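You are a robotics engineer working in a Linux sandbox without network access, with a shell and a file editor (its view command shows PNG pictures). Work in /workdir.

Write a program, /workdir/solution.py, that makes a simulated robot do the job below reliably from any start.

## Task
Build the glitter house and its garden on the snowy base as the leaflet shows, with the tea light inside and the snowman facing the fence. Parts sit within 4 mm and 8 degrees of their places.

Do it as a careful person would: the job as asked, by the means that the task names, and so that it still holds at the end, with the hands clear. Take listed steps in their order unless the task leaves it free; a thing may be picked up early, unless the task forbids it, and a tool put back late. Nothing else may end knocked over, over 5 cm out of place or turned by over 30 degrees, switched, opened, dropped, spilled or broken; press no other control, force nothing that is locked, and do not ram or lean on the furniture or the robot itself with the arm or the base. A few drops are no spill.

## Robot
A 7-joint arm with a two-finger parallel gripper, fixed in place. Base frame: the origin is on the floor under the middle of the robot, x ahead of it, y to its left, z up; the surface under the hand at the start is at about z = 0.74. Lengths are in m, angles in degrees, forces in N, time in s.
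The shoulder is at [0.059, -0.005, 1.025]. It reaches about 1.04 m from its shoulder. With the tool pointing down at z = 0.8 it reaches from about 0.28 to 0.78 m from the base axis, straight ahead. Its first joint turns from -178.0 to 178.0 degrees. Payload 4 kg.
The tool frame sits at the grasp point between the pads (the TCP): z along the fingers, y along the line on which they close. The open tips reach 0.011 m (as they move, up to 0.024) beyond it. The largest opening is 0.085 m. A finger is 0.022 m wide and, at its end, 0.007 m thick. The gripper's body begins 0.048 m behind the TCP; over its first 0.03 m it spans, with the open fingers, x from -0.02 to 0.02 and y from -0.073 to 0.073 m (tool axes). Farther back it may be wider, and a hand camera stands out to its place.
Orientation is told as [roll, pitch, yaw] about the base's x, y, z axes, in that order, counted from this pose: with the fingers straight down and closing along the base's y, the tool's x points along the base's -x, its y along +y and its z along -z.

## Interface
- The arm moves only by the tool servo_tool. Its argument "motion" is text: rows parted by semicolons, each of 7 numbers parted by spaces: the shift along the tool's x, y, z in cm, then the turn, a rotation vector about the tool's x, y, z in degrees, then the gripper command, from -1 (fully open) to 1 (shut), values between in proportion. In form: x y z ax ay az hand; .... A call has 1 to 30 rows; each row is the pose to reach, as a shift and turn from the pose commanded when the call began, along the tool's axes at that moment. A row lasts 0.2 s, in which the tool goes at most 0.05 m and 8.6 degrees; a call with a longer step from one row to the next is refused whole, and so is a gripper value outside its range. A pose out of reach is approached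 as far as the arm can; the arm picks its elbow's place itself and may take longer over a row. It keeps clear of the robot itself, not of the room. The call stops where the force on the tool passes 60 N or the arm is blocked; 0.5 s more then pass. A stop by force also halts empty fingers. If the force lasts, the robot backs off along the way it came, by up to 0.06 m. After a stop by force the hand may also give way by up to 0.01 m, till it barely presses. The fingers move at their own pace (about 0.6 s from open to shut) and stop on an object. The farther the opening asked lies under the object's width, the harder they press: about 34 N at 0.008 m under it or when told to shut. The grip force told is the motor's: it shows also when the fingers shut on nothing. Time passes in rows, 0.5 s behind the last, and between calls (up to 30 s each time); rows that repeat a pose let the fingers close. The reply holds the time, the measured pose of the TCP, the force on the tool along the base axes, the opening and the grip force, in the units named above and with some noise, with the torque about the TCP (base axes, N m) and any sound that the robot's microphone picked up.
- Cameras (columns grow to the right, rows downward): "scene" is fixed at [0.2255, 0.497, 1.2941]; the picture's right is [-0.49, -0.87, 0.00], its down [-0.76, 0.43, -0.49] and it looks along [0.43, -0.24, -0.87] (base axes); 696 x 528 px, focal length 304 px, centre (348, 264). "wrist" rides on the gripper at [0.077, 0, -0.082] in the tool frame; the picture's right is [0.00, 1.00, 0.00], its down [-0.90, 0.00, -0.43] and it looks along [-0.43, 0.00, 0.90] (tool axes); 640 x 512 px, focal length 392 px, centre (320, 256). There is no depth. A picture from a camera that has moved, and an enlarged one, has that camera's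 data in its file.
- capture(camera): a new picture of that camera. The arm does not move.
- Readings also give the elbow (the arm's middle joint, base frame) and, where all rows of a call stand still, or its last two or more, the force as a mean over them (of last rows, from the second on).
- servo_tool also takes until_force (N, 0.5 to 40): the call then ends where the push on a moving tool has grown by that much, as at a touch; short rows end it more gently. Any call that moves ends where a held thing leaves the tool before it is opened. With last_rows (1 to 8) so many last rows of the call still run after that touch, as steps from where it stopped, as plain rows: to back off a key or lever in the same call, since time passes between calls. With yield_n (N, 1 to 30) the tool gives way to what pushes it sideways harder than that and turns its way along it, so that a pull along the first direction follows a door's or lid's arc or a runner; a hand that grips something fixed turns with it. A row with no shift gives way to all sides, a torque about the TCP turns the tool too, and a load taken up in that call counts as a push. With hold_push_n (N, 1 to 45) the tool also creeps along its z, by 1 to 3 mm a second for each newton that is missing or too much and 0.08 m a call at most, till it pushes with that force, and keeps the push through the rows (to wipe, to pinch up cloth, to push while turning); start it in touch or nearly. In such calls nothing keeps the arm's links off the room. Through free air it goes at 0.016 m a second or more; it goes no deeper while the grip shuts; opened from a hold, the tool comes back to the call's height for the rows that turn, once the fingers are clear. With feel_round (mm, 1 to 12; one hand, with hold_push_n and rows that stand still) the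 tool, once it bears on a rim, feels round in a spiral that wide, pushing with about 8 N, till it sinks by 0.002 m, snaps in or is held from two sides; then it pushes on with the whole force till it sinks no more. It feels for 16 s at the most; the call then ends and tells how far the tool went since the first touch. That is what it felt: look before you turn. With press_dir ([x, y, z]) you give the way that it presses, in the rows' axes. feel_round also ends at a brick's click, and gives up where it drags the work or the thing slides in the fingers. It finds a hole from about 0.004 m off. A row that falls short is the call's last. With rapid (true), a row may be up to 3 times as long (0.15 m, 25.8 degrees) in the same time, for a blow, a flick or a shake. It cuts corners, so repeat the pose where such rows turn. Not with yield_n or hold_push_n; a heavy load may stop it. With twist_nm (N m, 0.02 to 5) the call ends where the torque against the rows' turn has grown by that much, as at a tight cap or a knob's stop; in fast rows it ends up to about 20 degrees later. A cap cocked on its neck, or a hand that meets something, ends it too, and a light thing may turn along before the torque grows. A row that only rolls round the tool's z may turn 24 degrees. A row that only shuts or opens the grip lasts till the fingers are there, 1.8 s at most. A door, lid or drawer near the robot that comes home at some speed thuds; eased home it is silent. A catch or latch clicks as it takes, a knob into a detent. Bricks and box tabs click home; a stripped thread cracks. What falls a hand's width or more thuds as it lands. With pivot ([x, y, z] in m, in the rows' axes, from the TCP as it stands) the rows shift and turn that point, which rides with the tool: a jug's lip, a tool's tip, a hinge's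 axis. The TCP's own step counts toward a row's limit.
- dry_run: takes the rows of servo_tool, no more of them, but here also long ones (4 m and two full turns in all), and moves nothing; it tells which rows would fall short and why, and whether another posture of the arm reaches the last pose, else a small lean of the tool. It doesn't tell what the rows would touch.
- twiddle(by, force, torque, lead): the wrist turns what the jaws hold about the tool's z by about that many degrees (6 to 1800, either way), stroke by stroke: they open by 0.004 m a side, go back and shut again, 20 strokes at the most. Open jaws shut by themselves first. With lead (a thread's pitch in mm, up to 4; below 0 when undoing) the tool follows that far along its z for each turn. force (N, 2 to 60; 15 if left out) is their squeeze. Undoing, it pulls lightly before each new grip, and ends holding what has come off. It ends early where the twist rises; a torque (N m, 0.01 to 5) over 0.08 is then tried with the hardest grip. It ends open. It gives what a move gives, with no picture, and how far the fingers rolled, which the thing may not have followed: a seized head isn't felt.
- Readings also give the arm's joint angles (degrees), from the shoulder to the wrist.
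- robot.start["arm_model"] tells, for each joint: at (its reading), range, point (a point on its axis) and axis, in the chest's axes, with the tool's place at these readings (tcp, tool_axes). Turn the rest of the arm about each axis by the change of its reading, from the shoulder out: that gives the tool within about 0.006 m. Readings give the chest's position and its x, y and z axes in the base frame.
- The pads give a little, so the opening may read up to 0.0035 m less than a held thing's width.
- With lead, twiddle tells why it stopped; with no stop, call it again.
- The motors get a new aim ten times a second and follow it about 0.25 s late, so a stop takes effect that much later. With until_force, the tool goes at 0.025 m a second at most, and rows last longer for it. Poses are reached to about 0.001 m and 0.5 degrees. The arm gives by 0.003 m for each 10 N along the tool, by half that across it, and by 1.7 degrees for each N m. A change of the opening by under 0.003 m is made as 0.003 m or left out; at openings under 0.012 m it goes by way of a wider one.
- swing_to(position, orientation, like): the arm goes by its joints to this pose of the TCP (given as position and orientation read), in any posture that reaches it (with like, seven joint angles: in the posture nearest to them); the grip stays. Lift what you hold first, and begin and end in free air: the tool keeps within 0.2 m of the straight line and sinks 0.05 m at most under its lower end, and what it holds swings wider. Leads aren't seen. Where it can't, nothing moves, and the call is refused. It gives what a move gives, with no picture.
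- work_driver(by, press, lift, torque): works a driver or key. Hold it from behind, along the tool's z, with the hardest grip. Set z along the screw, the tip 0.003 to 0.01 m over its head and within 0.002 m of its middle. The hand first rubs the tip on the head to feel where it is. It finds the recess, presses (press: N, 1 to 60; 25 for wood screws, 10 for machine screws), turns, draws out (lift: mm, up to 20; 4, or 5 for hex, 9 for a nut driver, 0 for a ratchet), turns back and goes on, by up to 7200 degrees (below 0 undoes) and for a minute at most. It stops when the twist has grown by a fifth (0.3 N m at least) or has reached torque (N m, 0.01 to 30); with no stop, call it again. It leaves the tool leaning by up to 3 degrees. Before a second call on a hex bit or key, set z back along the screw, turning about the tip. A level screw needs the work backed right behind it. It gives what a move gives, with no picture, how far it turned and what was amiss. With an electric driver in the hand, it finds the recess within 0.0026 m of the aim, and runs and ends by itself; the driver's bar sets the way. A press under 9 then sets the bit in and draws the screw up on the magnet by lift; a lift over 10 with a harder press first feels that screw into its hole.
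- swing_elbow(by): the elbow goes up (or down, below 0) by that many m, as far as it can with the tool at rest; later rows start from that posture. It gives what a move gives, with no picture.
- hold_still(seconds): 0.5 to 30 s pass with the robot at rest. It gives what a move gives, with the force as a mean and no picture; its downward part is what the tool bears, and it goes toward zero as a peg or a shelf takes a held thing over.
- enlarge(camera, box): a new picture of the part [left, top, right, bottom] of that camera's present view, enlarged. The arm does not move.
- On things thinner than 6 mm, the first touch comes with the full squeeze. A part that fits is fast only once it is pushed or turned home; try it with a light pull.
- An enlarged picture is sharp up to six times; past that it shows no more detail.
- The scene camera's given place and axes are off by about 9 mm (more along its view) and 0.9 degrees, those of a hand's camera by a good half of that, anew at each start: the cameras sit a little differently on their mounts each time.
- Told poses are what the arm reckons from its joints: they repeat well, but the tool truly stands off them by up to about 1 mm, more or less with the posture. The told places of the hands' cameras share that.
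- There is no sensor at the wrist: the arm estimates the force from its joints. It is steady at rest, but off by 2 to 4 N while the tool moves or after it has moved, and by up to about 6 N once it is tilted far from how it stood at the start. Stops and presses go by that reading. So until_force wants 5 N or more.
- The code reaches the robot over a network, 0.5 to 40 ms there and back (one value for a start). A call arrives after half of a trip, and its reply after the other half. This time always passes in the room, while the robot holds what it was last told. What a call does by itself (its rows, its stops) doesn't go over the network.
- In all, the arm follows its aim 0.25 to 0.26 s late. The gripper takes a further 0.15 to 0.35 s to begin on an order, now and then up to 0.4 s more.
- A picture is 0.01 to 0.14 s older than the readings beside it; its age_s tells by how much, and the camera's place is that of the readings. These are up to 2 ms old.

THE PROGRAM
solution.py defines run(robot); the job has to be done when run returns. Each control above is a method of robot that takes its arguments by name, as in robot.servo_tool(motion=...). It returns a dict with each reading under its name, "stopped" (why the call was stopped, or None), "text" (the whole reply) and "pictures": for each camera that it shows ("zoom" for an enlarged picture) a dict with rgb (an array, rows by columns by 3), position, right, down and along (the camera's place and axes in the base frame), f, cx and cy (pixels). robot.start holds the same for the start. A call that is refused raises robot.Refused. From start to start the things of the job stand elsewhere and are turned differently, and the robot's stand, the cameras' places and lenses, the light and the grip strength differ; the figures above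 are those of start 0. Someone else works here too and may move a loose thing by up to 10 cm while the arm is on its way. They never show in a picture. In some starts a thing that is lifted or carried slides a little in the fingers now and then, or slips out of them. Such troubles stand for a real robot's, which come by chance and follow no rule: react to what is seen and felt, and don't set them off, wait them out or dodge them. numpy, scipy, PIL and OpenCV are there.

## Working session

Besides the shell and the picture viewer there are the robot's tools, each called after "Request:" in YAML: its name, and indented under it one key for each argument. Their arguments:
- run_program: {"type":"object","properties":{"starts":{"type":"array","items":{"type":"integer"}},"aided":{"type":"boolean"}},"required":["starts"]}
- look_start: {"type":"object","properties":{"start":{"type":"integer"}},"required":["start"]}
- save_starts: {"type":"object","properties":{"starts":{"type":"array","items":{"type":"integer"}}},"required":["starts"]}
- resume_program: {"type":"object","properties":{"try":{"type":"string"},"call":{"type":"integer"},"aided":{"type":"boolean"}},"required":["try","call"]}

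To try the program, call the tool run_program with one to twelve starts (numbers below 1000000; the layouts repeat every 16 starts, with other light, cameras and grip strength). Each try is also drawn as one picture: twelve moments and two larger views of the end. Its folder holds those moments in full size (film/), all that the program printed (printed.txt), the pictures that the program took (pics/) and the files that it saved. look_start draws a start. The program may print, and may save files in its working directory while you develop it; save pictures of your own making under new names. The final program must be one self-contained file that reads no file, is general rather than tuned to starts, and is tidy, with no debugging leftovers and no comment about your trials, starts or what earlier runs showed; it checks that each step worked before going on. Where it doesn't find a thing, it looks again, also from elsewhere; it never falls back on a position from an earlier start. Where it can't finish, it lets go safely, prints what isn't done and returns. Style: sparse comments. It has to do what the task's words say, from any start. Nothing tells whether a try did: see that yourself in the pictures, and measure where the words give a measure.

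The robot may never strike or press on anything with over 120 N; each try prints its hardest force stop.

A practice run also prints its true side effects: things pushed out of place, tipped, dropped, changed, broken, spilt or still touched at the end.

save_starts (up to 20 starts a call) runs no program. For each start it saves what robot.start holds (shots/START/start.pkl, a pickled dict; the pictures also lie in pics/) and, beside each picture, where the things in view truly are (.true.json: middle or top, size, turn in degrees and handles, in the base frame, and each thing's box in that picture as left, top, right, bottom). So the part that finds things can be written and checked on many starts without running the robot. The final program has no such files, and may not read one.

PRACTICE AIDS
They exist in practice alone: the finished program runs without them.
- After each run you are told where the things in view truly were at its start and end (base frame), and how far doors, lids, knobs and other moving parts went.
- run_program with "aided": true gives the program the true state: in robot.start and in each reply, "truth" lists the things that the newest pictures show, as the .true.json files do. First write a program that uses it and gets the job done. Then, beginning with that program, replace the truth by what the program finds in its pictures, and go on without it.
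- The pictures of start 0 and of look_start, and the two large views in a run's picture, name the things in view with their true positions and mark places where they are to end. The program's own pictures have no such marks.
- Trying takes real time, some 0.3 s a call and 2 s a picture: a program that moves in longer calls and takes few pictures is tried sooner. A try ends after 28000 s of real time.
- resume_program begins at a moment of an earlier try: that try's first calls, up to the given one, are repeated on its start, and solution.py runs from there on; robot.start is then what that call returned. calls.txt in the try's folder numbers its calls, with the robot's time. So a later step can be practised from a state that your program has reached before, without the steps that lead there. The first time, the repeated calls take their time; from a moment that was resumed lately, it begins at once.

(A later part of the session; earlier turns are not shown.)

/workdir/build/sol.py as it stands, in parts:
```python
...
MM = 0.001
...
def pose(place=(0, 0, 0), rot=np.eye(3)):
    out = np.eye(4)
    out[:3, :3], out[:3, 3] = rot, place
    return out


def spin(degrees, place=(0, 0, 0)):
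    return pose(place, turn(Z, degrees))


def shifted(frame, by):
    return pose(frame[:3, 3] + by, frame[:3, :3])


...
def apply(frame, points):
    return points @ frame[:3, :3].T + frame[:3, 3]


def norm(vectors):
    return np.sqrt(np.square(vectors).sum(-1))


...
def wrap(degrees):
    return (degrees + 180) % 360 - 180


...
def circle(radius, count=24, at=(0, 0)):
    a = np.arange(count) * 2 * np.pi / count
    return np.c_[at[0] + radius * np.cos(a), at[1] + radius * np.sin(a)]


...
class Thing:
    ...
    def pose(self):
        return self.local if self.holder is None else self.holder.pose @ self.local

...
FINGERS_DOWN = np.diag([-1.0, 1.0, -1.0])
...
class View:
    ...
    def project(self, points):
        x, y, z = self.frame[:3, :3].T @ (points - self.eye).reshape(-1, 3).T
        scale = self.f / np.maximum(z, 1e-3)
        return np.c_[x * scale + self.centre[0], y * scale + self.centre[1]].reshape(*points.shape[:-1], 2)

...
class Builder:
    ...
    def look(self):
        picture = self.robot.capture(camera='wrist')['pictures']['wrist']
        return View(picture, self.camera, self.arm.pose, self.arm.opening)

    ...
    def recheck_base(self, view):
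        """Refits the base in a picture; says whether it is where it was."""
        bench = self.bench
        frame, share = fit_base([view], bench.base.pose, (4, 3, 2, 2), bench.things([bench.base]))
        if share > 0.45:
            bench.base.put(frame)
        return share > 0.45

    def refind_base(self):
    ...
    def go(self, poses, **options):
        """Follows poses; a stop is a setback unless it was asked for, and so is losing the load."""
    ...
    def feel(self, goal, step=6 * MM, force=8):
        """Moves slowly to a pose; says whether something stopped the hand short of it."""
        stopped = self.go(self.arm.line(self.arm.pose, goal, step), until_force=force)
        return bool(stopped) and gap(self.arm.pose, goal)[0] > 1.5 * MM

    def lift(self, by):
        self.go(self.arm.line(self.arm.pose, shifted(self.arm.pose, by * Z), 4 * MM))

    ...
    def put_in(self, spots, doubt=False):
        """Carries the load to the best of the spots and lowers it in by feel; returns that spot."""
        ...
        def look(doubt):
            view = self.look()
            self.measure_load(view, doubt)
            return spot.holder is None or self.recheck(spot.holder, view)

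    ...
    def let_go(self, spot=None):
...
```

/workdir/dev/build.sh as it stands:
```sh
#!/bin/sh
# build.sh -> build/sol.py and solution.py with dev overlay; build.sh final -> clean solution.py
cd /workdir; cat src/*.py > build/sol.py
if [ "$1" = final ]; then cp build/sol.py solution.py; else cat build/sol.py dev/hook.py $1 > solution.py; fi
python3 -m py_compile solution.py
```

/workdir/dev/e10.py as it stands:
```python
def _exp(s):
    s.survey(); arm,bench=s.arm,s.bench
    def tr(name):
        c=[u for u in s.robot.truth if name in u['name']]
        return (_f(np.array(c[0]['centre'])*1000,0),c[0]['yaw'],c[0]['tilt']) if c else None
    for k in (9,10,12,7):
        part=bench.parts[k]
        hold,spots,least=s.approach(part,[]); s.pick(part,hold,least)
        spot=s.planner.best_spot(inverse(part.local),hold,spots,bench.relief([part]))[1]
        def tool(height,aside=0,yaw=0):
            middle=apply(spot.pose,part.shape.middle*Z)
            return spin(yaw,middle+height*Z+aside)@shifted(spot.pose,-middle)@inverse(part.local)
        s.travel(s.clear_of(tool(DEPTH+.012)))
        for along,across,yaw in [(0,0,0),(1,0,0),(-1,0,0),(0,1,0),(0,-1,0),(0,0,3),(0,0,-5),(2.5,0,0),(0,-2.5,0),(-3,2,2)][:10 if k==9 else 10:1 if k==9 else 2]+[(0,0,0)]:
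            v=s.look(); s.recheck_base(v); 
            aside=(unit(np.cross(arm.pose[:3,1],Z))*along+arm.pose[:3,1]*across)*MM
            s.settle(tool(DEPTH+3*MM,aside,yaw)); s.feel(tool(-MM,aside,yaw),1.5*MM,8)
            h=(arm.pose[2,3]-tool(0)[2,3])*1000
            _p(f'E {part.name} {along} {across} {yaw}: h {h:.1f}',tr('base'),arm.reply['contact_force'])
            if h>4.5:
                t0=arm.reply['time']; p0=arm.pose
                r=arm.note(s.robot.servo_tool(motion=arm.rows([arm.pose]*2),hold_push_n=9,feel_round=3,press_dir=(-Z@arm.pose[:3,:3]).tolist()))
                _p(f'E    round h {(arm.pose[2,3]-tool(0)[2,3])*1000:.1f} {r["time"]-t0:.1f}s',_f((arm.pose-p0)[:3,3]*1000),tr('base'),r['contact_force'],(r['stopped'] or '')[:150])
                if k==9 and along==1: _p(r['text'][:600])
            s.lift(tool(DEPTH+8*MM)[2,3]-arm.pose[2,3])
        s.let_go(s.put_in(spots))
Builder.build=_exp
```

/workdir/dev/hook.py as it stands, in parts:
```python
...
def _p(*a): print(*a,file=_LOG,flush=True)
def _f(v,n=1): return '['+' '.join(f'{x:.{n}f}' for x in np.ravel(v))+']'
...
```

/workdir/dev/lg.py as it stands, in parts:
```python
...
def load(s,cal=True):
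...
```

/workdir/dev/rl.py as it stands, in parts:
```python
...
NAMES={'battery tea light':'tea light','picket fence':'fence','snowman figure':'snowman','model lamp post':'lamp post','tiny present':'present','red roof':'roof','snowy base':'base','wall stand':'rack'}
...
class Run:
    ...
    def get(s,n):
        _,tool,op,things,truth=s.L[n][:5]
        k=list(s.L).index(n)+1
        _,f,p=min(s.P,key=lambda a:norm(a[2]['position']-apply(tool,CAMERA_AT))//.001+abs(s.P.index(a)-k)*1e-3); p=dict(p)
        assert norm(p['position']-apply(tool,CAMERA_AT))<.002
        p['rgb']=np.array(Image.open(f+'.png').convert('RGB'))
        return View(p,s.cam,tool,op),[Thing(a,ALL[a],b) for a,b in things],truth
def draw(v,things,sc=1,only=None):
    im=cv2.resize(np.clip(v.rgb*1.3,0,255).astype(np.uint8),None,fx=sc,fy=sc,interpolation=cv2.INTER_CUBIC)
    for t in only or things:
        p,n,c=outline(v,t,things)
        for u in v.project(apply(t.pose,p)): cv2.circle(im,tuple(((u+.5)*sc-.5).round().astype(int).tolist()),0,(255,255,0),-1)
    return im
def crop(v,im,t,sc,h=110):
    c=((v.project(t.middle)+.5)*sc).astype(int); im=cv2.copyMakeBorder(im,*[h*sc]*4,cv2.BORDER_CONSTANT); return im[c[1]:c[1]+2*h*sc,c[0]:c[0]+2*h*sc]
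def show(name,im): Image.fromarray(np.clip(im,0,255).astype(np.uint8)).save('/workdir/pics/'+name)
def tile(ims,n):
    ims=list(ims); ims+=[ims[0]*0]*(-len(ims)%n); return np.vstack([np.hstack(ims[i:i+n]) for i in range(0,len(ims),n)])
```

```bash
cd /workdir; for s in 31 21; do grep -v "touch F\|load #" runs/017_start$s/dev.txt | cut -c1-330; done
```

```text
survey #19 16s mount [0.2 -3.4 10.2] lost [] leaflet True [-0.8 0.5 1.9] yaw -0.1 tilt 0.0/0
present #22 t=58 q 0.78 lean 0 grip [0 0 20] to seat [-0.3 1.1 1.9] yaw 0.1 tilt 0.0/0
   close True q 0.81 15.0/20.0/20.0 17.7N [-2.0 0.6 1.9] yaw 0.1 tilt 0.0/0
E present 0 0 0: h -0.9 ('[561 477 749]', -38.0, 0) [-1.1, 3.7, 1.4]
E present 1 0 0: h 8.4 ('[561 477 749]', -38.0, 0) [-0.6, 2.0, 1.3]
      #39 STOP stopped in row 2: it sank and bears again, or is held from two sides;  F [0.4 2.3 1.4]
E    round h -0.9 4.7s [0.0 -2.7 -9.3] ('[561 476 749]', -38.0, 0) [0.4, 2.3, 1.4] stopped in row 2: it sank and bears again, or is held from two sides; the commanded pose is now the measured one
time: 82.2
position: [0.5969, 0.384, 0.7852]
orientation: [-0.1, -0.3, 142.1]
contact_force: [0.4, 2.3, 1.4]
mean force: [-2.3, 0.5, 7.74]
torque: [-0.31, 0.22, 0.08]
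opening: 0.02
finger_force: 17.5
joint angles: [46.4, 64.0, 30.3, 52.3, -29.2, 69.9, -59.1]
elbow: [0.3259, 0.2711, 1.2061]
joints allow a turn about the tool's z of: [120.0, -260.0]
the tool went since the first touch: [0.0001, -0.0024, -0.0092]
chest position: [0.0001, -0.0001, 1.0247]
chest axes: [[1.0, 0.0, 0.0], [0.0, 1.0, 0.0], [0.0, 0.0, 1.0]]
stopped in row 2: it sank and bears again, or is held from two sides; the comman
E present -1 0 0: h 8.3 ('[561 475 749]', -38.0, 0) [-2.1, 3.4, 1.7]
      #44 STOP stopped in row 2: it sank and bears again, or is held from two sides;  F [0.0 2.9 1.8]
E    round h -0.9 6.0s [-4.0 0.6 -9.2] ('[560 476 749]', -39.0, 0) [0.0, 2.9, 1.8] stopped in row 2: it sank and bears again, or is held from two sides; the commanded pose is now the measured one
E present 0 1 0: h -0.6 ('[560 476 749]', -39.0, 0) [-1.3, 3.9, 0.9]
E present 0 -1 0: h 9.0 ('[560 475 749]', -39.0, 0) [-1.5, 2.2, 1.9]
      #55 STOP stopped in row 2: it sank and bears again, or is held from two sides;  F [-0.2 3.1 0.7]
E    round h -1.3 4.6s [0.4 0.8 -10.3] ('[560 476 749]', -38.0, 0) [-0.2, 3.1, 0.7] stopped in row 2: it sank and bears again, or is held from two sides; the commanded pose is now the measured one
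E present 0 0 3: h 8.2 ('[560 476 749]', -38.0, 0) [-1.8, 2.7, 2.4]
      #60 STOP stopped in row 2: it sank and bears again, or is held from two sides;  F [1.4 2.5 2.0]
E    round h -1.1 7.8s [-1.5 -0.6 -9.3] ('[560 476 749]', -39.0, 0) [1.4, 2.5, 2.0] stopped in row 2: it sank and bears again, or is held from two sides; the commanded pose is now the measured one
E present 0 0 -5: h 8.4 ('[560 476 749]', -39.0, 0) [0.0, 2.7, 1.5]
      #66 STOP stopped in row 2: it sank and bears again, or is held from two sides;  F [0.4 0.8 0.9]
E    round h -1.5 12.1s [-3.1 -1.1 -9.9] ('[559 476 749]', -40.0, 0) [0.4, 0.8, 0.9] stopped in row 2: it sank and bears again, or is held from two sides; the commanded pose is now the measured one
E present 2.5 0 0: h 7.4 ('[559 476 749]', -40.0, 0) [-0.1, 3.5, 0.8]
E    round h -2.3 17.7s [-4.5 1.3 -9.7] ('[555 478 749]', -41.0, 0) [-5.7, 0.1, 8.8] 
E present 0 -2.5 0: h 8.2 ('[557 476 749]', -40.0, 0) [1.3, 1.9, 1.8]
      #78 STOP stopped in row 2: it sank and bears again, or is held from two sides;  F [0.2 4.9 2.4]
E    round h -2.9 14.8s [1.8 -1.3 -11.1] ('[560 475 749]', -40.0, 0) [0.2, 4.9, 2.4] stopped in row 2: it sank and bears again, or is held from two sides; the commanded pose is now the measured one
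E present -3 2 2: h 9.2 ('[560 475 749]', -40.0, 0) [0.3, 2.9, 2.1]
      #83 STOP stopped in row 2: it sank and bears again, or is held from two sides;  F [1.6 1.0 1.0]
E    round h -2.9 7.6s [-5.0 4.5 -12.1] ('[558 475 749]', -40.0, 0) [1.6, 1.0, 1.0] stopped in row 2: it sank and bears again, or is held from two sides; the commanded pose is now the measured one
E present 0 0 0: h -1.7 ('[558 475 749]', -40.0, 0) [-0.5, 4.4, 2.6]
   !put_in: it does not go in
end #145 sim 272s real 235s cpu 31s
survey #19 17s mount [4.5 1.1 -8.9] lost [] leaflet True [0.6 0.3 -0.8] yaw -0.2 tilt 0.0/0
present #24 t=60 q 0.82 lean 10 grip [0 0 20] to seat [0.5 0.5 -0.8] yaw 0.0 tilt 0.0/0
   close True q 0.84 15.0/19.9/20.0 17.3N [-0.1 -0.9 -0.8] yaw 0.0 tilt 0.0/0
E present 0 0 0: h 8.6 ('[479 466 749]', -44.0, 0) [0.3, -0.1, 2.5]
      #37 STOP stopped in row 2: it sank and bears again, or is held from two sides;  F [0.9 -1.0 2.2]
E    round h 0.2 3.5s [-0.5 -0.2 -8.4] ('[479 466 749]', -44.0, 0) [0.9, -1.0, 2.2] stopped in row 2: it sank and bears again, or is held from two sides; the commanded pose is now the measured one
E present 1 0 0: h 7.8 ('[479 466 749]', -44.0, 0) [-0.6, -1.8, 1.5]
E    round h 0.0 7.9s [-5.4 7.9 -7.8] ('[475 475 749]', -45.0, 0) [-2.8, -2.3, 8.9] 
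time: 93.6
position: [0.4983, 0.3803, 0.7834]
orientation: [0.1, 9.9, 136.0]
contact_force: [-2.8, -2.3, 8.9]
mean force: [-0.89, -3.34, 8.84]
torque: [0.27, 0.12, 0.01]
opening: 0.0199
finger_force: 17.3
joint angles: [58.1, 53.4, 23.1, 76.9, -10.7, 52.3, -81.4]
elbow: [0.2439, 0.285, 1.2738]
joints allow a turn about the tool's z of: [120.0, -300.0]
the tool went since the first touch: [-0.0054, 0.0069, 0.0]
chest position: [-0.0001, -0.0002, 1.0248]
chest axes: [[1.0, 0.0, 0.0002], [0.0, 1.0, 0.0001], [-0.0002, -0.0001, 1.0]]
   base? #45 [3.3 -6.6 -0.8] yaw 0.7 tilt 0.0/0
E present -1 0 0: h 11.0 ('[476 473 749]', -45.0, 0) [0.2, -1.3, 2.3]
      #49 STOP stopped in row 2: it sank and bears again, or is held from two sides;  F [0.2 -1.0 2.0]
E    round h 0.0 9.4s [-4.1 5.0 -11.0] ('[476 472 749]', -45.0, 0) [0.2, -1.0, 2.0] stopped in row 2: it sank and bears again, or is held from two sides; the commanded pose is now the measured one
E present 0 1 0: h 10.5 ('[476 472 749]', -45.0, 0) [1.2, -1.3, 1.4]
      #54 STOP stopped in row 2: it sank and bears again, or is held from two sides;  F [-0.1 -1.5 6.9]
E    round h 0.3 6.7s [-4.0 2.4 -10.2] ('[475 472 749]', -45.0, 0) [-0.1, -1.5, 6.9] stopped in row 2: it sank and bears again, or is held from two sides; the commanded pose is now the measured one
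E present 0 -1 0: h 10.4 ('[475 472 749]', -45.0, 0) [-0.6, -0.9, 2.1]
      #59 STOP stopped in row 2: it sank and bears again, or is held from two sides;  F [0.8 -0.4 3.8]
E    round h 0.1 6.3s [-4.7 1.8 -10.3] ('[474 472 749]', -45.0, 0) [0.8, -0.4, 3.8] stopped in row 2: it sank and bears again, or is held from two sides; the commanded pose is now the measured one
   base? #61 [3.6 -3.0 -0.8] yaw -0.0 tilt 0.0/0
E present 0 0 3: h 9.9 ('[474 472 749]', -45.0, 0) [-0.5, -1.1, 2.1]
      #64 STOP stopped in row 2: it sank and bears again, or is held from two sides;  F [-0.1 0.0 2.1]
E    round h 0.3 16.4s [-4.3 3.3 -9.6] ('[474 472 749]', -45.0, 0) [-0.1, 0.0, 2.1] stopped in row 2: it sank and bears again, or is held from two sides; the commanded pose is now the measured one
   base? #66 [3.6 -3.0 -0.8] yaw -0.0 tilt 0.0/0
E present 0 0 -5: h 8.4 ('[474 472 749]', -45.0, 0) [-0.8, -1.6, 2.0]
      #70 STOP stopped in row 2: it sank and bears again, or is held from two sides;  F [-0.2 -0.2 5.3]
E    round h 0.3 12.2s [-6.1 4.1 -8.1] ('[474 473 749]', -46.0, 0) [-0.2, -0.2, 5.3] stopped in row 2: it sank and bears again, or is held from two sides; the commanded pose is now the measured one
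   base? #72 [3.6 -4.0 -0.8] yaw 1.0 tilt 0.0/0
E present 2.5 0 0: h 7.4 ('[474 473 749]', -46.0, 0) [1.2, -0.8, 1.8]
      #76 STOP stopped in row 2: it sank and bears again, or is held from two sides;  F [0.5 -0.7 1.8]
E    round h -0.1 9.9s [-3.5 2.2 -7.5] ('[474 473 749]', -46.0, 0) [0.5, -0.7, 1.8] stopped in row 2: it sank and bears again, or is held from two sides; the commanded pose is now the measured one
   base? #78 [3.6 -4.0 -0.8] yaw 1.0 tilt 0.0/0
E present 0 -2.5 0: h 7.7 ('[474 473 749]', -46.0, 0) [-0.2, -1.3, 0.2]
      #82 STOP stopped in row 2: it sank and bears again, or is held from two sides;  F [0.6 -0.9 0.8]
E    round h 0.3 7.8s [-5.0 2.7 -7.4] ('[475 473 749]', -45.0, 0) [0.6, -0.9, 0.8] stopped in row 2: it sank and bears again, or is held from two sides; the commanded pose is now the measured one
   base? #84 [2.6 -4.0 -0.8] yaw -0.0 tilt 0.0/0
E present -3 2 2: h 6.6 ('[475 473 749]', -45.0, 0) [0.9, -1.1, 2.2]
E    round h 6.3 17.1s [0.1 -2.4 -0.3] ('[474 473 749]', -46.0, 0) [2.1, 1.9, 5.5] 
   base? #89 [3.6 -4.0 -0.8] yaw 1.0 tilt 0.0/0
E present 0 0 0: h 5.9 ('[474 473 749]', -46.0, 0) [0.3, -0.2, 1.1]
      #92 STOP stopped in row 2: it sank and bears again, or is held from two sides;  F [-0.5 -0.1 2.0]
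E    round h -0.1 10.9s [-4.3 4.1 -6.0] ('[475 473 749]', -46.0, 0) [-0.5, -0.1, 2.0] stopped in row 2: it sank and bears again, or is held from two sides; the commanded pose is now the measured one
   base? #95 [2.6 -4.0 -0.8] yaw 1.0 tilt 0.0/0
   !put_in: there is no room for the hand
end #102 sim 258s real 214s cpu 22s
```

```bash
cd /workdir; python3 - <<'E'
s=open('dev/e10.py').read()
a=s.index("            if h>4.5:"); b=s.index("            s.lift(")
s=s[:a]+'''            for r in (0.8,1.5):
              if h>4.5:
                p0=arm.pose; foot=part.pose[:3,3]
                s.go([spin(1.5*np.sin(1.5*a),foot+r*MM*np.r_[np.cos(a),np.sin(a),0]*(a<12.5)-1.5*MM*Z)@shifted(p0,-foot) for a in np.linspace(0,4*np.pi,13)])
                h1=(arm.pose[2,3]-tool(0)[2,3])*1000; F=arm.reply['contact_force']
                s.feel(shifted(arm.pose,(tool(-MM)[2,3]-arm.pose[2,3])*Z),1.5*MM,8); h=(arm.pose[2,3]-tool(0)[2,3])*1000
                _p(f'E    wiggle {r} h {h1:.1f} {h:.1f}',_f((arm.pose-p0)[:3,3]*1000),tr('base'),F)
'''+s[b:]
s=s.replace("s.let_go(s.put_in(spots))","""with suppress(Setback): s.put_in(spots)
        s.let_go()""").replace("v=s.look(); s.recheck_base(v); ","v=s.look(); s.recheck_base(v) or s.refind_base()").replace("[:10 if k==9 else 10:1 if k==9 else 2]+[(0,0,0)]","[:10:1 if k<11 else 2]")
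open('dev/e10.py','w').write(s)
E
dev/build.sh dev/e10.py
```

```text
(no output)
```

Request:
run_program:
  starts: [31,21]
  aided: true

```text
start 31: the program ran to its end; ended at 566 s after 328 calls; force stops 0; side effects: none; picture: runs/018_start31/film.png
truly, at the start (base frame, m): snowy base middle [0.561, 0.477, 0.749], turned -38.0 degrees; picket fence middle [0.29, 0.518, 0.765], turned -46.0 degrees; picket fence middle [0.324, 0.55, 0.765], turned -46.0 degrees; low wall middle [0.357, 0.582, 0.774], turned -46.0 degrees; low wall middle [0.39, 0.614, 0.774], turned -46.0 degrees; door gable middle [0.423, 0.646, 0.792], turned -46.0 degrees; window gable middle [0.456, 0.678, 0.792], turned -46.0 degrees; battery tea light middle [0.591, 0.276, 0.76], turned 132.0 degrees; green tree middle [0.745, 0.387, 0.785], turned -78.0 degrees; gold tree middle [0.677, 0.321, 0.777], turned 82.0 degrees; blue tree middle [0.667, 0.242, 0.77], turned -151.0 degrees; snowman figure middle [0.479, 0.272, 0.77], turned 15.0 degrees; model lamp post middle [0.431, 0.434, 0.775], turned 118.0 degrees; tiny present middle [0.469, 0.346, 0.754], turned 153.0 degrees; red roof middle [0.628, 0.147, 0.774], turned 61.0 degrees; wall stand middle [0.373, 0.598, 0.749], turned -46.0 degrees
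truly, at the end (base frame, m): snowy base middle [0.551, 0.472, 0.749], turned -38.0 degrees; picket fence middle [0.289, 0.517, 0.765], turned -46.0 degrees; picket fence middle [0.459, 0.472, 0.765], turned 142.0 degrees; low wall middle [0.356, 0.582, 0.775], turned -46.0 degrees; low wall middle [0.388, 0.612, 0.774], turned -46.0 degrees; door gable middle [0.422, 0.644, 0.792], turned -46.0 degrees; window gable middle [0.455, 0.676, 0.792], turned -46.0 degrees; battery tea light middle [0.591, 0.276, 0.76], turned 132.0 degrees; green tree middle [0.745, 0.387, 0.785], turned -78.0 degrees; gold tree middle [0.625, 0.424, 0.783], turned 107.0 degrees; blue tree middle [0.667, 0.242, 0.77], turned -151.0 degrees; snowman figure middle [0.355, 0.563, 0.788], turned 116.0 degrees; model lamp post middle [0.431, 0.434, 0.775], turned 118.0 degrees; tiny present middle [0.588, 0.379, 0.76], turned 142.0 degrees; red roof middle [0.628, 0.147, 0.774], turned 61.0 degrees; glitter house leaflet middle [0.717, 0.633, 0.873], turned -48.0 degrees
Not in place: tea light, window gable, low wall, low wall, door gable, roof, blue tree, gold tree, green tree, present, snowman, lamp post, fence, fence

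start 21: the program ran to its end; ended at 559 s after 330 calls; force stops 0; side effects: none; picture: runs/018_start21/film.png
truly, at the start (base frame, m): snowy base middle [0.479, 0.466, 0.749], turned -44.0 degrees; picket fence middle [0.237, 0.511, 0.765], turned -49.0 degrees; picket fence middle [0.272, 0.541, 0.765], turned -49.0 degrees; low wall middle [0.306, 0.572, 0.774], turned -49.0 degrees; low wall middle [0.341, 0.602, 0.774], turned -49.0 degrees; door gable middle [0.375, 0.633, 0.792], turned -49.0 degrees; window gable middle [0.41, 0.663, 0.792], turned -49.0 degrees; battery tea light middle [0.541, 0.305, 0.76], turned 130.0 degrees; green tree middle [0.516, 0.24, 0.785], turned 63.0 degrees; gold tree middle [0.429, 0.309, 0.777], turned 31.0 degrees; blue tree middle [0.751, 0.279, 0.77], turned 170.0 degrees; snowman figure middle [0.337, 0.41, 0.77], turned 123.0 degrees; model lamp post middle [0.621, 0.274, 0.775], turned 98.0 degrees; tiny present middle [0.596, 0.088, 0.754], turned 55.0 degrees; red roof middle [0.681, 0.359, 0.774], turned 34.0 degrees; wall stand middle [0.323, 0.587, 0.749], turned -49.0 degrees
truly, at the end (base frame, m): snowy base middle [0.488, 0.493, 0.749], turned -23.0 degrees; picket fence middle [0.237, 0.511, 0.765], turned -49.0 degrees; picket fence middle [0.4, 0.468, 0.765], turned -23.0 degrees; low wall middle [0.307, 0.572, 0.774], turned -49.0 degrees; low wall middle [0.341, 0.603, 0.774], turned -49.0 degrees; door gable middle [0.376, 0.633, 0.792], turned -49.0 degrees; window gable middle [0.41, 0.663, 0.792], turned -49.0 degrees; battery tea light middle [0.541, 0.305, 0.76], turned 130.0 degrees; green tree middle [0.516, 0.24, 0.785], turned 63.0 degrees; gold tree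 middle [0.565, 0.459, 0.768], turned -38.0 degrees; blue tree middle [0.751, 0.279, 0.77], turned 170.0 degrees; snowman figure middle [0.457, 0.382, 0.752], turned -9.0 degrees; model lamp post middle [0.621, 0.274, 0.775], turned 98.0 degrees; tiny present middle [0.547, 0.413, 0.76], turned 67.0 degrees; red roof middle [0.681, 0.359, 0.774], turned 34.0 degrees; glitter house leaflet middle [0.667, 0.625, 0.873], turned -45.0 degrees
Not in place: tea light, window gable, low wall, low wall, door gable, roof, blue tree, gold tree, green tree, present, snowman, lamp post, fence, fence
```

```bash
cd /workdir; for s in 31 21; do grep  "^E\|!" runs/018_start$s/dev.txt | sed "s/('\[//; s/ 749\]',//; s/, 0)//" | awk '/^E [a-z]/{sub(/\[.*/,""); printf "\n%s",$0; next}{printf " |%s",substr($0,6,62)}' | cut -c3-190; done
```

```text
present 0 0 0: h -1.4 561 477 -38.0 
present 1 0 0: h -1.3 561 477 -38.0 
present -1 0 0: h 7.4 561 478 -38.0  |wiggle 0.8 h 6.5 -1.4 [0.8 -0.3 -8.8] 561 477 -38.0 [-1.3, 2.4
present 0 1 0: h -1.4 561 477 -38.0 
present 0 -1 0: h 9.0 561 477 -38.0  |wiggle 0.8 h 7.8 7.2 [-1.1 -0.6 -1.8] 561 477 -38.0 [-2.1, 0.2 |wiggle 1.5 h 6.2 -1.1 [0.6 0.6 -8.3] 561 478 -38.0 [-0.7, 3.7,
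present 0 0 3: h 8.1 561 478 -38.0  |wiggle 0.8 h 6.5 5.2 [0.9 0.2 -2.9] 561 478 -38.0 [0.7, 3.0, - |wiggle 1.5 h 5.2 -1.4 [-1.0 0.1 -6.6] 559 478 -37.0 [-1.3, 1.8
present 0 0 -5: h 8.1 559 478 -37.0  |wiggle 0.8 h 8.1 8.1 [0.4 0.2 0.0] 559 478 -37.0 [-0.9, 1.8, 5 |wiggle 1.5 h 8.0 8.0 [0.0 0.0 -0.1] 559 478 -37.0 [-0.5, 1.3, 
present 2.5 0 0: h 8.2 559 478 -37.0  |wiggle 0.8 h 8.5 8.0 [-0.1 -0.1 -0.2] 559 478 -37.0 [2.7, 1.9, |wiggle 1.5 h 6.1 -1.2 [-0.7 0.1 -9.2] 558 479 -37.0 [-0.7, 3.7
present 0 -2.5 0: h 9.7 558 479 -37.0  |wiggle 0.8 h 9.3 9.1 [-0.6 0.2 -0.6] 558 479 -37.0 [-2.0, 1.1, |wiggle 1.5 h 8.0 8.1 [0.0 -0.1 -1.0] 558 480 -37.0 [-1.8, 0.5,
present -3 2 2: h 9.9 558 480 -37.0  |wiggle 0.8 h 9.5 9.3 [-0.9 0.6 -0.6] 558 480 -37.0 [-0.9, 4.9, |wiggle 1.5 h 9.0 9.1 [-0.2 -0.1 -0.2] 558 479 -37.0 [-3.0, 3.1
snowman 0 0 0: h 7.4 558 479 -37.0  |wiggle 0.8 h 6.7 -0.9 [-0.3 0.3 -8.3] 558 480 -37.0 [0.3, 2.6,
snowman 1 0 0: h -0.5 558 480 -37.0 
snowman -1 0 0: h 9.1 557 480 -37.0  |wiggle 0.8 h 6.4 -0.1 [-1.2 0.7 -9.2] 557 480 -37.0 [-1.5, 1.4
snowman 0 1 0: h -0.3 557 480 -37.0 
snowman 0 -1 0: h 8.6 557 480 -37.0  |wiggle 0.8 h 8.1 8.0 [-0.1 -0.4 -0.6] 557 480 -37.0 [1.7, 1.5, |wiggle 1.5 h 6.0 -0.7 [-0.1 0.4 -8.7] 557 482 -37.0 [-0.1, 3.3
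snowman 0 0 3: h -1.1 557 482 -37.0 
snowman 0 0 -5: h 7.9 557 482 -37.0  |wiggle 0.8 h 7.2 7.0 [-0.9 0.2 -0.9] 557 482 -37.0 [-1.1, 3.2, |wiggle 1.5 h 6.9 6.8 [0.2 0.2 -0.2] 557 482 -37.0 [-0.5, 3.7, 
snowman 2.5 0 0: h 5.6 555 481 -38.0  |wiggle 0.8 h 4.6 -1.2 [-0.5 -1.2 -6.8] 554 481 -38.0 [0.3, 2.7
snowman 0 -2.5 0: h 7.2 554 481 -38.0  |wiggle 0.8 h 5.7 -1.1 [-1.1 -0.5 -8.3] 553 481 -38.0 [-1.1, 1.
snowman -3 2 2: h 9.3 553 481 -38.0  |wiggle 0.8 h 8.6 6.8 [-1.3 0.9 -2.5] 553 481 -38.0 [-2.6, 2.7, |wiggle 1.5 h 6.8 -0.4 [0.4 -0.1 -7.2] 553 481 -38.0 [-2.3, 1.6
fence 0 0 0: h -0.1 553 479 -38.0 
fence -1 0 0: h 0.0 553 478 -38.0 
fence 0 -1 0: h 0.1 552 478 -38.0 
fence 0 0 -5: h 9.3 552 477 -37.0  |wiggle 0.8 h 8.9 8.9 [-0.1 -0.2 -0.4] 552 477 -38.0 [-1.8, 2.3 |wiggle 1.5 h 8.2 8.1 [0.2 -0.7 -0.8] 552 474 -39.0 [0.0, 1.3, 
fence 0 -2.5 0: h 10.9 552 474 -39.0  |wiggle 0.8 h 9.0 0.1 [-1.0 0.1 -10.8] 550 473 -39.0 [0.9, 3.6,
gold tree 0 0 0: h -0.5 551 472 -38.0 
gold tree 1 0 0: h -0.4 551 472 -38.0 
gold tree -1 0 0: h -0.7 551 472 -38.0 
gold tree 0 1 0: h -1.0 551 472 -38.0 
gold tree 0 -1 0: h -0.5 551 472 -38.0 
gold tree 0 0 3: h -0.5 551 472 -38.0 
gold tree 0 0 -5: h -0.2 551 472 -38.0 
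gold tree 2.5 0 0: h 0.1 551 472 -38.0 
gold tree 0 -2.5 0: h 0.4 551 472 -38.0 
gold tree -3 2 2: h 11.8 551 472 -38.0  |wiggle 0.8 h 11.7 11.4 [-0.1 0.2 -0.4] 551 472 -38.0 [-0.8, 2. |wiggle 1.5 h 11.5 11.0 [1.2 0.0 -0.4] 551 472 -38.0 [0.9, 1.3,

present 0 0 0: h 8.1 479 466 -44.0  |wiggle 0.8 h 6.6 0.3 [0.3 -0.2 -7.8] 479 466 -44.0 [0.3, -0.5,
present 1 0 0: h 8.1 479 466 -44.0  |wiggle 0.8 h 6.5 0.3 [0.2 0.5 -7.8] 479 467 -44.0 [2.0, -1.8, 
present -1 0 0: h 8.4 479 467 -44.0  |wiggle 0.8 h 8.3 8.2 [-0.2 -0.2 -0.2] 479 467 -44.0 [-1.4, 0.0 |wiggle 1.5 h 6.6 0.4 [0.7 0.1 -7.8] 480 467 -44.0 [-1.3, -1.9,
present 0 1 0: h 0.4 480 467 -44.0 
present 0 -1 0: h 9.0 479 467 -44.0  |wiggle 0.8 h 7.6 0.1 [0.5 -0.3 -8.9] 480 468 -44.0 [0.4, -0.1,
present 0 0 3: h 8.3 480 468 -44.0  |wiggle 0.8 h 8.1 8.2 [0.0 -0.4 -0.1] 480 468 -44.0 [-1.0, -0.3 |wiggle 1.5 h 6.4 0.4 [0.6 0.1 -7.8] 479 467 -43.0 [0.3, -0.3, 
present 0 0 -5: h 8.8 479 467 -43.0  |wiggle 0.8 h 8.7 8.5 [-0.1 -0.1 -0.3] 479 467 -43.0 [-1.9, -2. |wiggle 1.5 h 8.2 8.2 [0.4 -0.6 -0.3] 479 467 -43.0 [-1.0, -2.5
present 2.5 0 0: h 10.6 479 467 -43.0  |wiggle 0.8 h 9.0 8.7 [0.9 -0.6 -1.9] 479 468 -43.0 [0.7, -1.7, |wiggle 1.5 h 8.2 8.2 [0.2 -0.6 -0.5] 479 468 -43.0 [0.0, -3.0,
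present 0 -2.5 0: h 8.8 479 468 -43.0  |wiggle 0.8 h 8.6 8.5 [0.1 -0.1 -0.3] 479 468 -43.0 [-0.9, -1.8 |wiggle 1.5 h 6.6 0.4 [0.6 1.0 -8.1] 480 469 -42.0 [0.9, -1.1, 
present -3 2 2: h 10.5 480 469 -42.0  |wiggle 0.8 h 10.4 10.3 [-0.3 0.1 -0.2] 480 469 -42.0 [0.1, -0. |wiggle 1.5 h 9.2 8.9 [-1.0 -0.4 -1.4] 480 469 -42.0 [-1.7, -0.
snowman 0 0 0: h 7.9 480 468 -42.0  |wiggle 0.8 h 7.4 -1.3 [-1.0 0.4 -9.2] 480 468 -42.0 [1.1, -3.6
snowman 1 0 0: h 7.1 480 468 -42.0  |wiggle 0.8 h 5.9 -1.6 [-0.5 0.1 -8.7] 480 468 -42.0 [0.1, -0.6
snowman -1 0 0: h 8.0 480 468 -42.0  |wiggle 0.8 h 7.9 7.8 [0.3 0.3 -0.2] 480 468 -42.0 [-1.8, -1.2, |wiggle 1.5 h 7.6 7.3 [-0.2 0.1 -0.5] 480 468 -42.0 [-1.9, -1.3
snowman 0 1 0: h -0.2 480 468 -42.0 
snowman 0 -1 0: h -0.6 480 467 -43.0 
snowman 0 0 3: h 1.7 480 467 -43.0 
snowman 0 0 -5: h 7.2 479 467 -43.0  |wiggle 0.8 h 6.8 6.7 [0.1 0.1 -0.5] 479 467 -43.0 [-1.4, -0.8, |wiggle 1.5 h 4.6 0.9 [-0.4 -0.5 -5.8] 477 467 -43.0 [-1.9, -3.
snowman 2.5 0 0: h 8.8 477 467 -43.0  |wiggle 0.8 h 9.0 8.7 [0.4 -0.4 -0.1] 477 467 -43.0 [0.8, -0.6, |wiggle 1.5 h 8.5 8.6 [-0.5 0.1 -0.1] 477 467 -44.0 [1.3, -0.3,
snowman 0 -2.5 0: h 7.2 477 467 -44.0  |wiggle 0.8 h 7.2 5.8 [2.3 -0.9 -1.4] 477 467 -44.0 [0.4, -1.4, |wiggle 1.5 h 5.2 3.3 [2.9 -1.3 -2.5] 477 467 -44.0 [0.7, -3.5,
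snowman -3 2 2: h 5.2 476 468 -44.0  |wiggle 0.8 h 4.6 2.1 [2.1 -0.8 -3.1] 476 468 -44.0 [1.3, 0.1,  |ut_in: there is no room for the hand
fence 0 0 0: h 0.0 476 468 -44.0 
fence -1 0 0: h 9.7 476 468 -44.0  |wiggle 0.8 h 8.2 7.6 [-0.3 -0.1 -2.1] 477 468 -44.0 [-0.4, -1. |wiggle 1.5 h 5.8 -0.1 [-0.3 0.0 -7.7] 476 469 -44.0 [-0.6, -1.
fence 0 -1 0: h -0.1 476 469 -44.0 
fence 0 0 -5: h 10.3 476 468 -44.0  |wiggle 0.8 h 9.3 9.1 [0.5 -0.3 -1.2] 477 468 -45.0 [-1.4, -2.2 |wiggle 1.5 h 8.2 8.2 [-0.7 0.2 -0.9] 476 465 -46.0 [1.2, -0.3,
fence 0 -2.5 0: h 0.0 474 464 -46.0 
gold tree 0 0 0: h 105.1 500 501 -29.0  |wiggle 0.8 h 103.3 36.8 [0.9 0.3 -68.3] 500 501 -29.0 [-1.0, - |wiggle 1.5 h 36.6 31.3 [1.2 0.3 -5.5] 500 501 -29.0 [-0.6, -0.
gold tree 1 0 0: h 1.8 488 493 -23.0 
gold tree -1 0 0: h 1.7 488 493 -23.0 
gold tree 0 1 0: h 1.0 488 493 -23.0 
gold tree 0 -1 0: h 1.0 488 493 -23.0 
gold tree 0 0 3: h 0.7 488 493 -23.0 
gold tree 0 0 -5: h 0.4 488 493 -23.0 
gold tree 2.5 0 0: h -0.1 488 493 -23.0 
gold tree 0 -2.5 0: h -0.1 488 493 -23.0 
gold tree -3 2 2: h -0.2 488 493 -23.0  |ut_in: there is no room for the hand
```

```bash
cd /workdir/dev; cat > sl.py <<'E'
from rl import *
import glob
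for d in sorted(glob.glob(f'/workdir/runs/{sys.argv[1]}*')):
    try: C=pickle.load(open(d+'/calls.pkl','rb'))
    except Exception: continue
    print(os.path.basename(d)); held=None
    for n,k,r,T,_ in C:
        if k!='servo_tool' or not T: continue
        rot=Rotation.from_euler('xyz',r['orientation'],degrees=True).as_matrix()@FINGERS_DOWN; p=np.array(r['position'])
        if r['finger_force']>4:
            c=[u for u in T if u['name'] not in('snowy base','wall stand') and (held is None or u['name']==held[0])]
            if not c: continue
            u=min(c,key=lambda u:norm(u['centre']-p-rot[:,2]*.025)); loc=(u['centre']-p)@rot*1000
            if held is not None and (norm(loc-held[1])>2.2 or abs(u['tilt']-held[2])>2 and abs(rot[2,2]-held[3])<.02):
                print(f"  #{n} {u['name']:18s} d",(loc-held[1])*(1,1,1),'tilt',held[2],'->',u['tilt'],'F',r['finger_force'],'z',round((p[2]-.74)*1000),(r['stopped'] or '')[15:50])
            held=(u['name'],loc,u['tilt'],rot[2,2])
        else:
            if held and 'left' in (r['stopped'] or ''): print(f'  #{n} {held[0]} LEFT',r['opening'],r['finger_force'])
            held=None
E
python3 sl.py 01[2345] | cut -c1-120 | awk '/^0/{c=0} {if(c++<14)print}'
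```

```text
012_start17
  #385 green tree         d [ 0.1 -0.1 -0.1] tilt 1 -> 6 F 8.7 z 88 
012_start24
  #116 low wall           d [-1.1  0.2  6.6] tilt 0 -> 0 F 24.9 z 146 
  #207 blue tree          d [-0.7 -0.   2.7] tilt 0 -> 0 F 7.6 z 197 
012_start3
  #416 snowman figure     d [ 0.1  0.5 -0.1] tilt 1 -> 4 F 15.6 z 54 10: the force on the tool changed b
012_start30
  #35 battery tea light LEFT 0.0325 0.0
  #169 low wall           d [-1.9  0.4  5.3] tilt 4 -> 6 F 25.6 z 89 
  #174 low wall           d [ 1.7 -0.3 -1.2] tilt 5 -> 2 F 26.1 z 83 6: the force on the tool changed by
  #379 low wall           d [-7.7  0.2 -4.9] tilt 36 -> 55 F 25.7 z 73 2: the force on the tool changed by
  #412 low wall           d [-0.1 -0.9 -0.3] tilt 73 -> 119 F 26.4 z 144 
  #413 low wall           d [-0.9  0.4  0.5] tilt 119 -> 175 F 26.3 z 141 
  #455 low wall           d [ 2.3 -1.  -0.9] tilt 175 -> 161 F 26.1 z 75 5: the force on the tool changed by
  #587 low wall           d [-0.7 -0.2 -0.8] tilt 61 -> 68 F 26.0 z 93 3: the force on the tool changed by
  #588 low wall           d [0.2 0.1 0.7] tilt 68 -> 73 F 25.9 z 92 5: the force on the tool changed by
  #592 low wall           d [ 0.1 -0.7 -0.4] tilt 73 -> 78 F 25.4 z 89 3: the force on the tool changed by
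  #656 door gable         d [-0.7 -0.3 -0.4] tilt 0 -> 10 F 26.0 z 253 
  #659 door gable         d [ 0.9 -0.5  0.7] tilt 10 -> 1 F 25.6 z 127 
  #703 door gable         d [ 0.8  1.2 -0.1] tilt 3 -> 12 F 25.5 z 253 
```

```bash
cd /workdir/dev; cat > h3.py <<'E'
from rl import *
ims=[]; H=int(os.environ.get('H',110)); sc=int(os.environ.get('S',1)); Rs={}
for a in sys.argv[1:]:
    r,n=a.split(':'); R=Rs.setdefault(r,Run(r)); n=int(n); n=min(R.L,key=lambda k:abs(k-n)); v,th,tr=R.get(n); load=R.L[n][5]
    ts=sorted([x for x in th if load and x.name==load[0]] or th,key=lambda x:norm(x.middle-v.hand[0].pose[:3,3]))[:1]
    im=draw(v,th,sc,ts)
    for u in v.project(apply(ts[0].pose,ts[0].shape.corners[:8])): cv2.circle(im,tuple(((u+.5)*sc-.5).round().astype(int).tolist()),2,(0,255,255),-1)
    im=crop(v,im,ts[0],sc,H).copy(); cv2.putText(im,str(n),(3,14),0,.5,(255,255,255)); ims.append(im)
show('a.png',tile(ims,int(os.environ.get('C',5))))
E
grep "load #8[12]\|^fence #8[01]" ../runs/016_start21/dev.txt | cut -c1-140; H=100 S=2 C=3 python3 h3.py 016_start21:816 016_start21:820 016_start21:826 016_start21:770 016_start25:683 016_start31:828
```

```text
fence #816 t=1660 q 0.54 lean 0 grip [15 0 28] to seat [0.4 -0.0 -0.8] yaw 0.0 tilt 0.0/0
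   load #826 s 0.00/0.76 moved [-6.1 -0.4 1.4] [-0.3 11.9 0.2] err [2.1 -1.2 0.7] yaw -0.0 tilt 11.7/0
   load #828 s 0.76/0.76 moved [0.0 -0.0 0.5] [0.0 -0.1 0.0] err [2.1 -1.5 -0.1] yaw -0.1 tilt 0.2/12
```

View /workdir/pics/a.png

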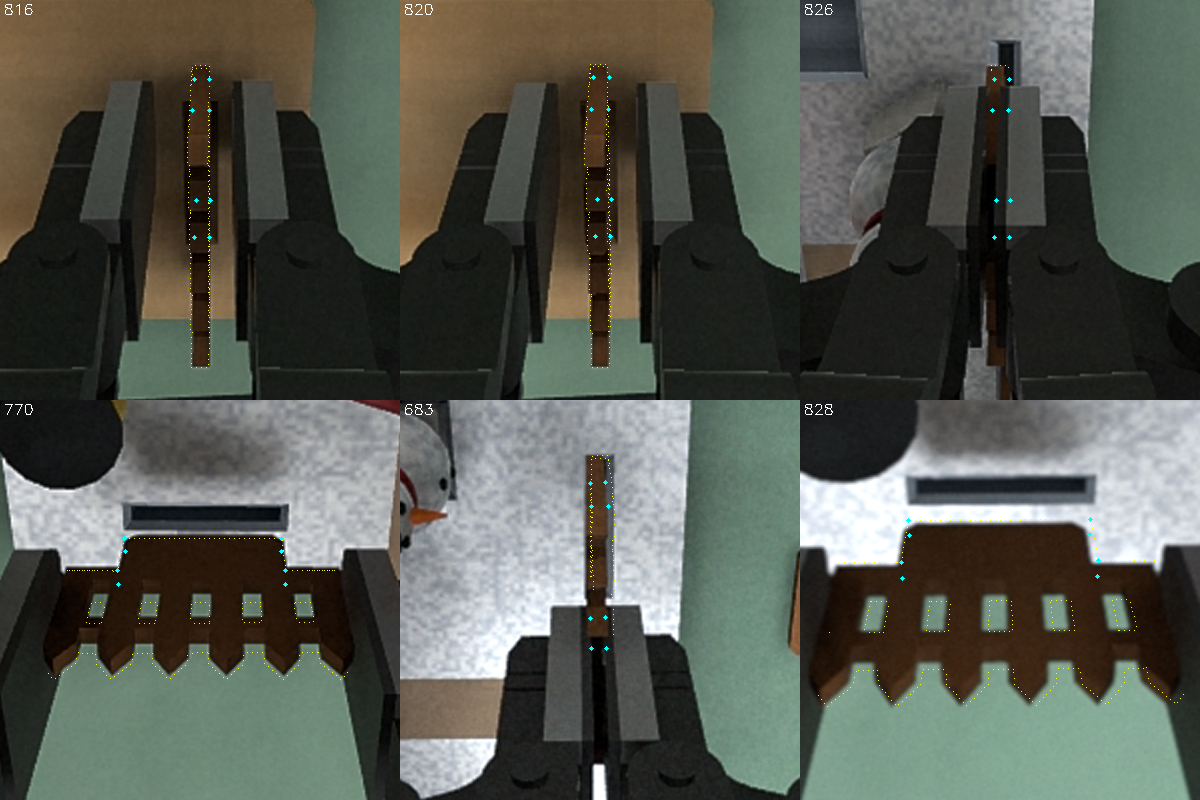

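```bash
cd /workdir/dev; cat > mv.py <<'E'
from rl import *
import glob
for d in sorted(glob.glob(f'/workdir/runs/{sys.argv[1]}*')):
    try: C=pickle.load(open(d+'/calls.pkl','rb'))
    except Exception: continue
    print(os.path.basename(d)); last={}; p=None; held=-9
    for n,k,r,T,_ in C:
        p0=p; p=np.array(r['position']) if r['position'] else p
        if (r['finger_force'] or 0)>3: held=n; hp=p
        out=[]
        for u in T or []:
            nm=NAMES.get(u['name'],u['name'])
            if nm in('fence','low wall') or 'leaflet' in nm: continue
            if nm in last:
                m,v,mine=last[nm]; dd=norm(np.subtract(u['centre'],v['centre']))
                if dd>.008 and not mine and not(n-held<3 and norm(u['centre']-hp)<.06): out.append(f"{nm} {dd*1000:.0f}mm {wrap(u['yaw']-v['yaw']):.0f}deg t{u['tilt']} (since #{m}) tool {(p-v['centre'])*1000//1} from {(p0-v['centre'])*1000//1}")
            last[nm]=(n,u,n-held<3 and norm(u['centre']-hp)<.07)
        if out: print(f'  #{n}','held' if n-held<2 else '',' | '.join(o if i==0 or o[:4] in('base','rack') else ' '.join(o.split()[:3]) for i,o in enumerate(out))[:230])
E
python3 mv.py 01[2368] | awk '/^0/{c=0} {if(c++<9)print}'
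```

```text
012_start17
012_start24
012_start3
  #193  roof 77mm 0deg t0 (since #192) tool [-10.   6.  76.] from [-162.  173.  108.]
  #299  green tree 88mm 5deg t0 (since #298) tool [  3.  56. -47.] from [ 0. -1. 20.]
  #300  green tree 24mm 1deg t0 (since #299) tool [ 0. -1. 20.] from [ 0. -1. 20.]
012_start30
  #654 held base 64mm 0deg t0 (since #653) tool [-22.  12. 133.] from [-91. 198. 112.] | window gable 64mm | tea light 64mm | gold tree 17mm
  #701 held window gable 51mm 5deg t104 (since #700) tool [-221.  109.   64.] from [-55. -60.  68.]
016_start18
  #116 held base 99mm -7deg t0 (since #115) tool [-74.  45.  86.] from [-206.  132.   72.] | door gable 154mm | window gable 126mm | tea light 97mm | green tree 114mm | lamp post 11mm | rack 112mm -37deg t0 (since #115) tool [100. -89.  86.] 
  #788  green tree 13mm 15deg t101 (since #787) tool [-55. -50.  78.] from [-56. -50.  78.]
016_start21
  #220  roof 47mm -1deg t0 (since #219) tool [-3. -3. 74.] from [-221.  129.  106.]
016_start25
016_start31
018_start21
  #257 held base 45mm 17deg t0 (since #256) tool [ 68. -58.  79.] from [ -45. -154.   65.] | snowman 69mm 18deg | present 72mm 17deg
  #275 held base 31mm 0deg t23 (since #274) tool [-69. -14.  77.] from [-67. -15.  87.] | snowman 110mm -111deg | present 13mm 0deg
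  #277 held base 30mm 6deg t0 (since #276) tool [-27.  -6. 210.] from [-64.  -5.  48.] | present 11mm 6deg
018_start31
```

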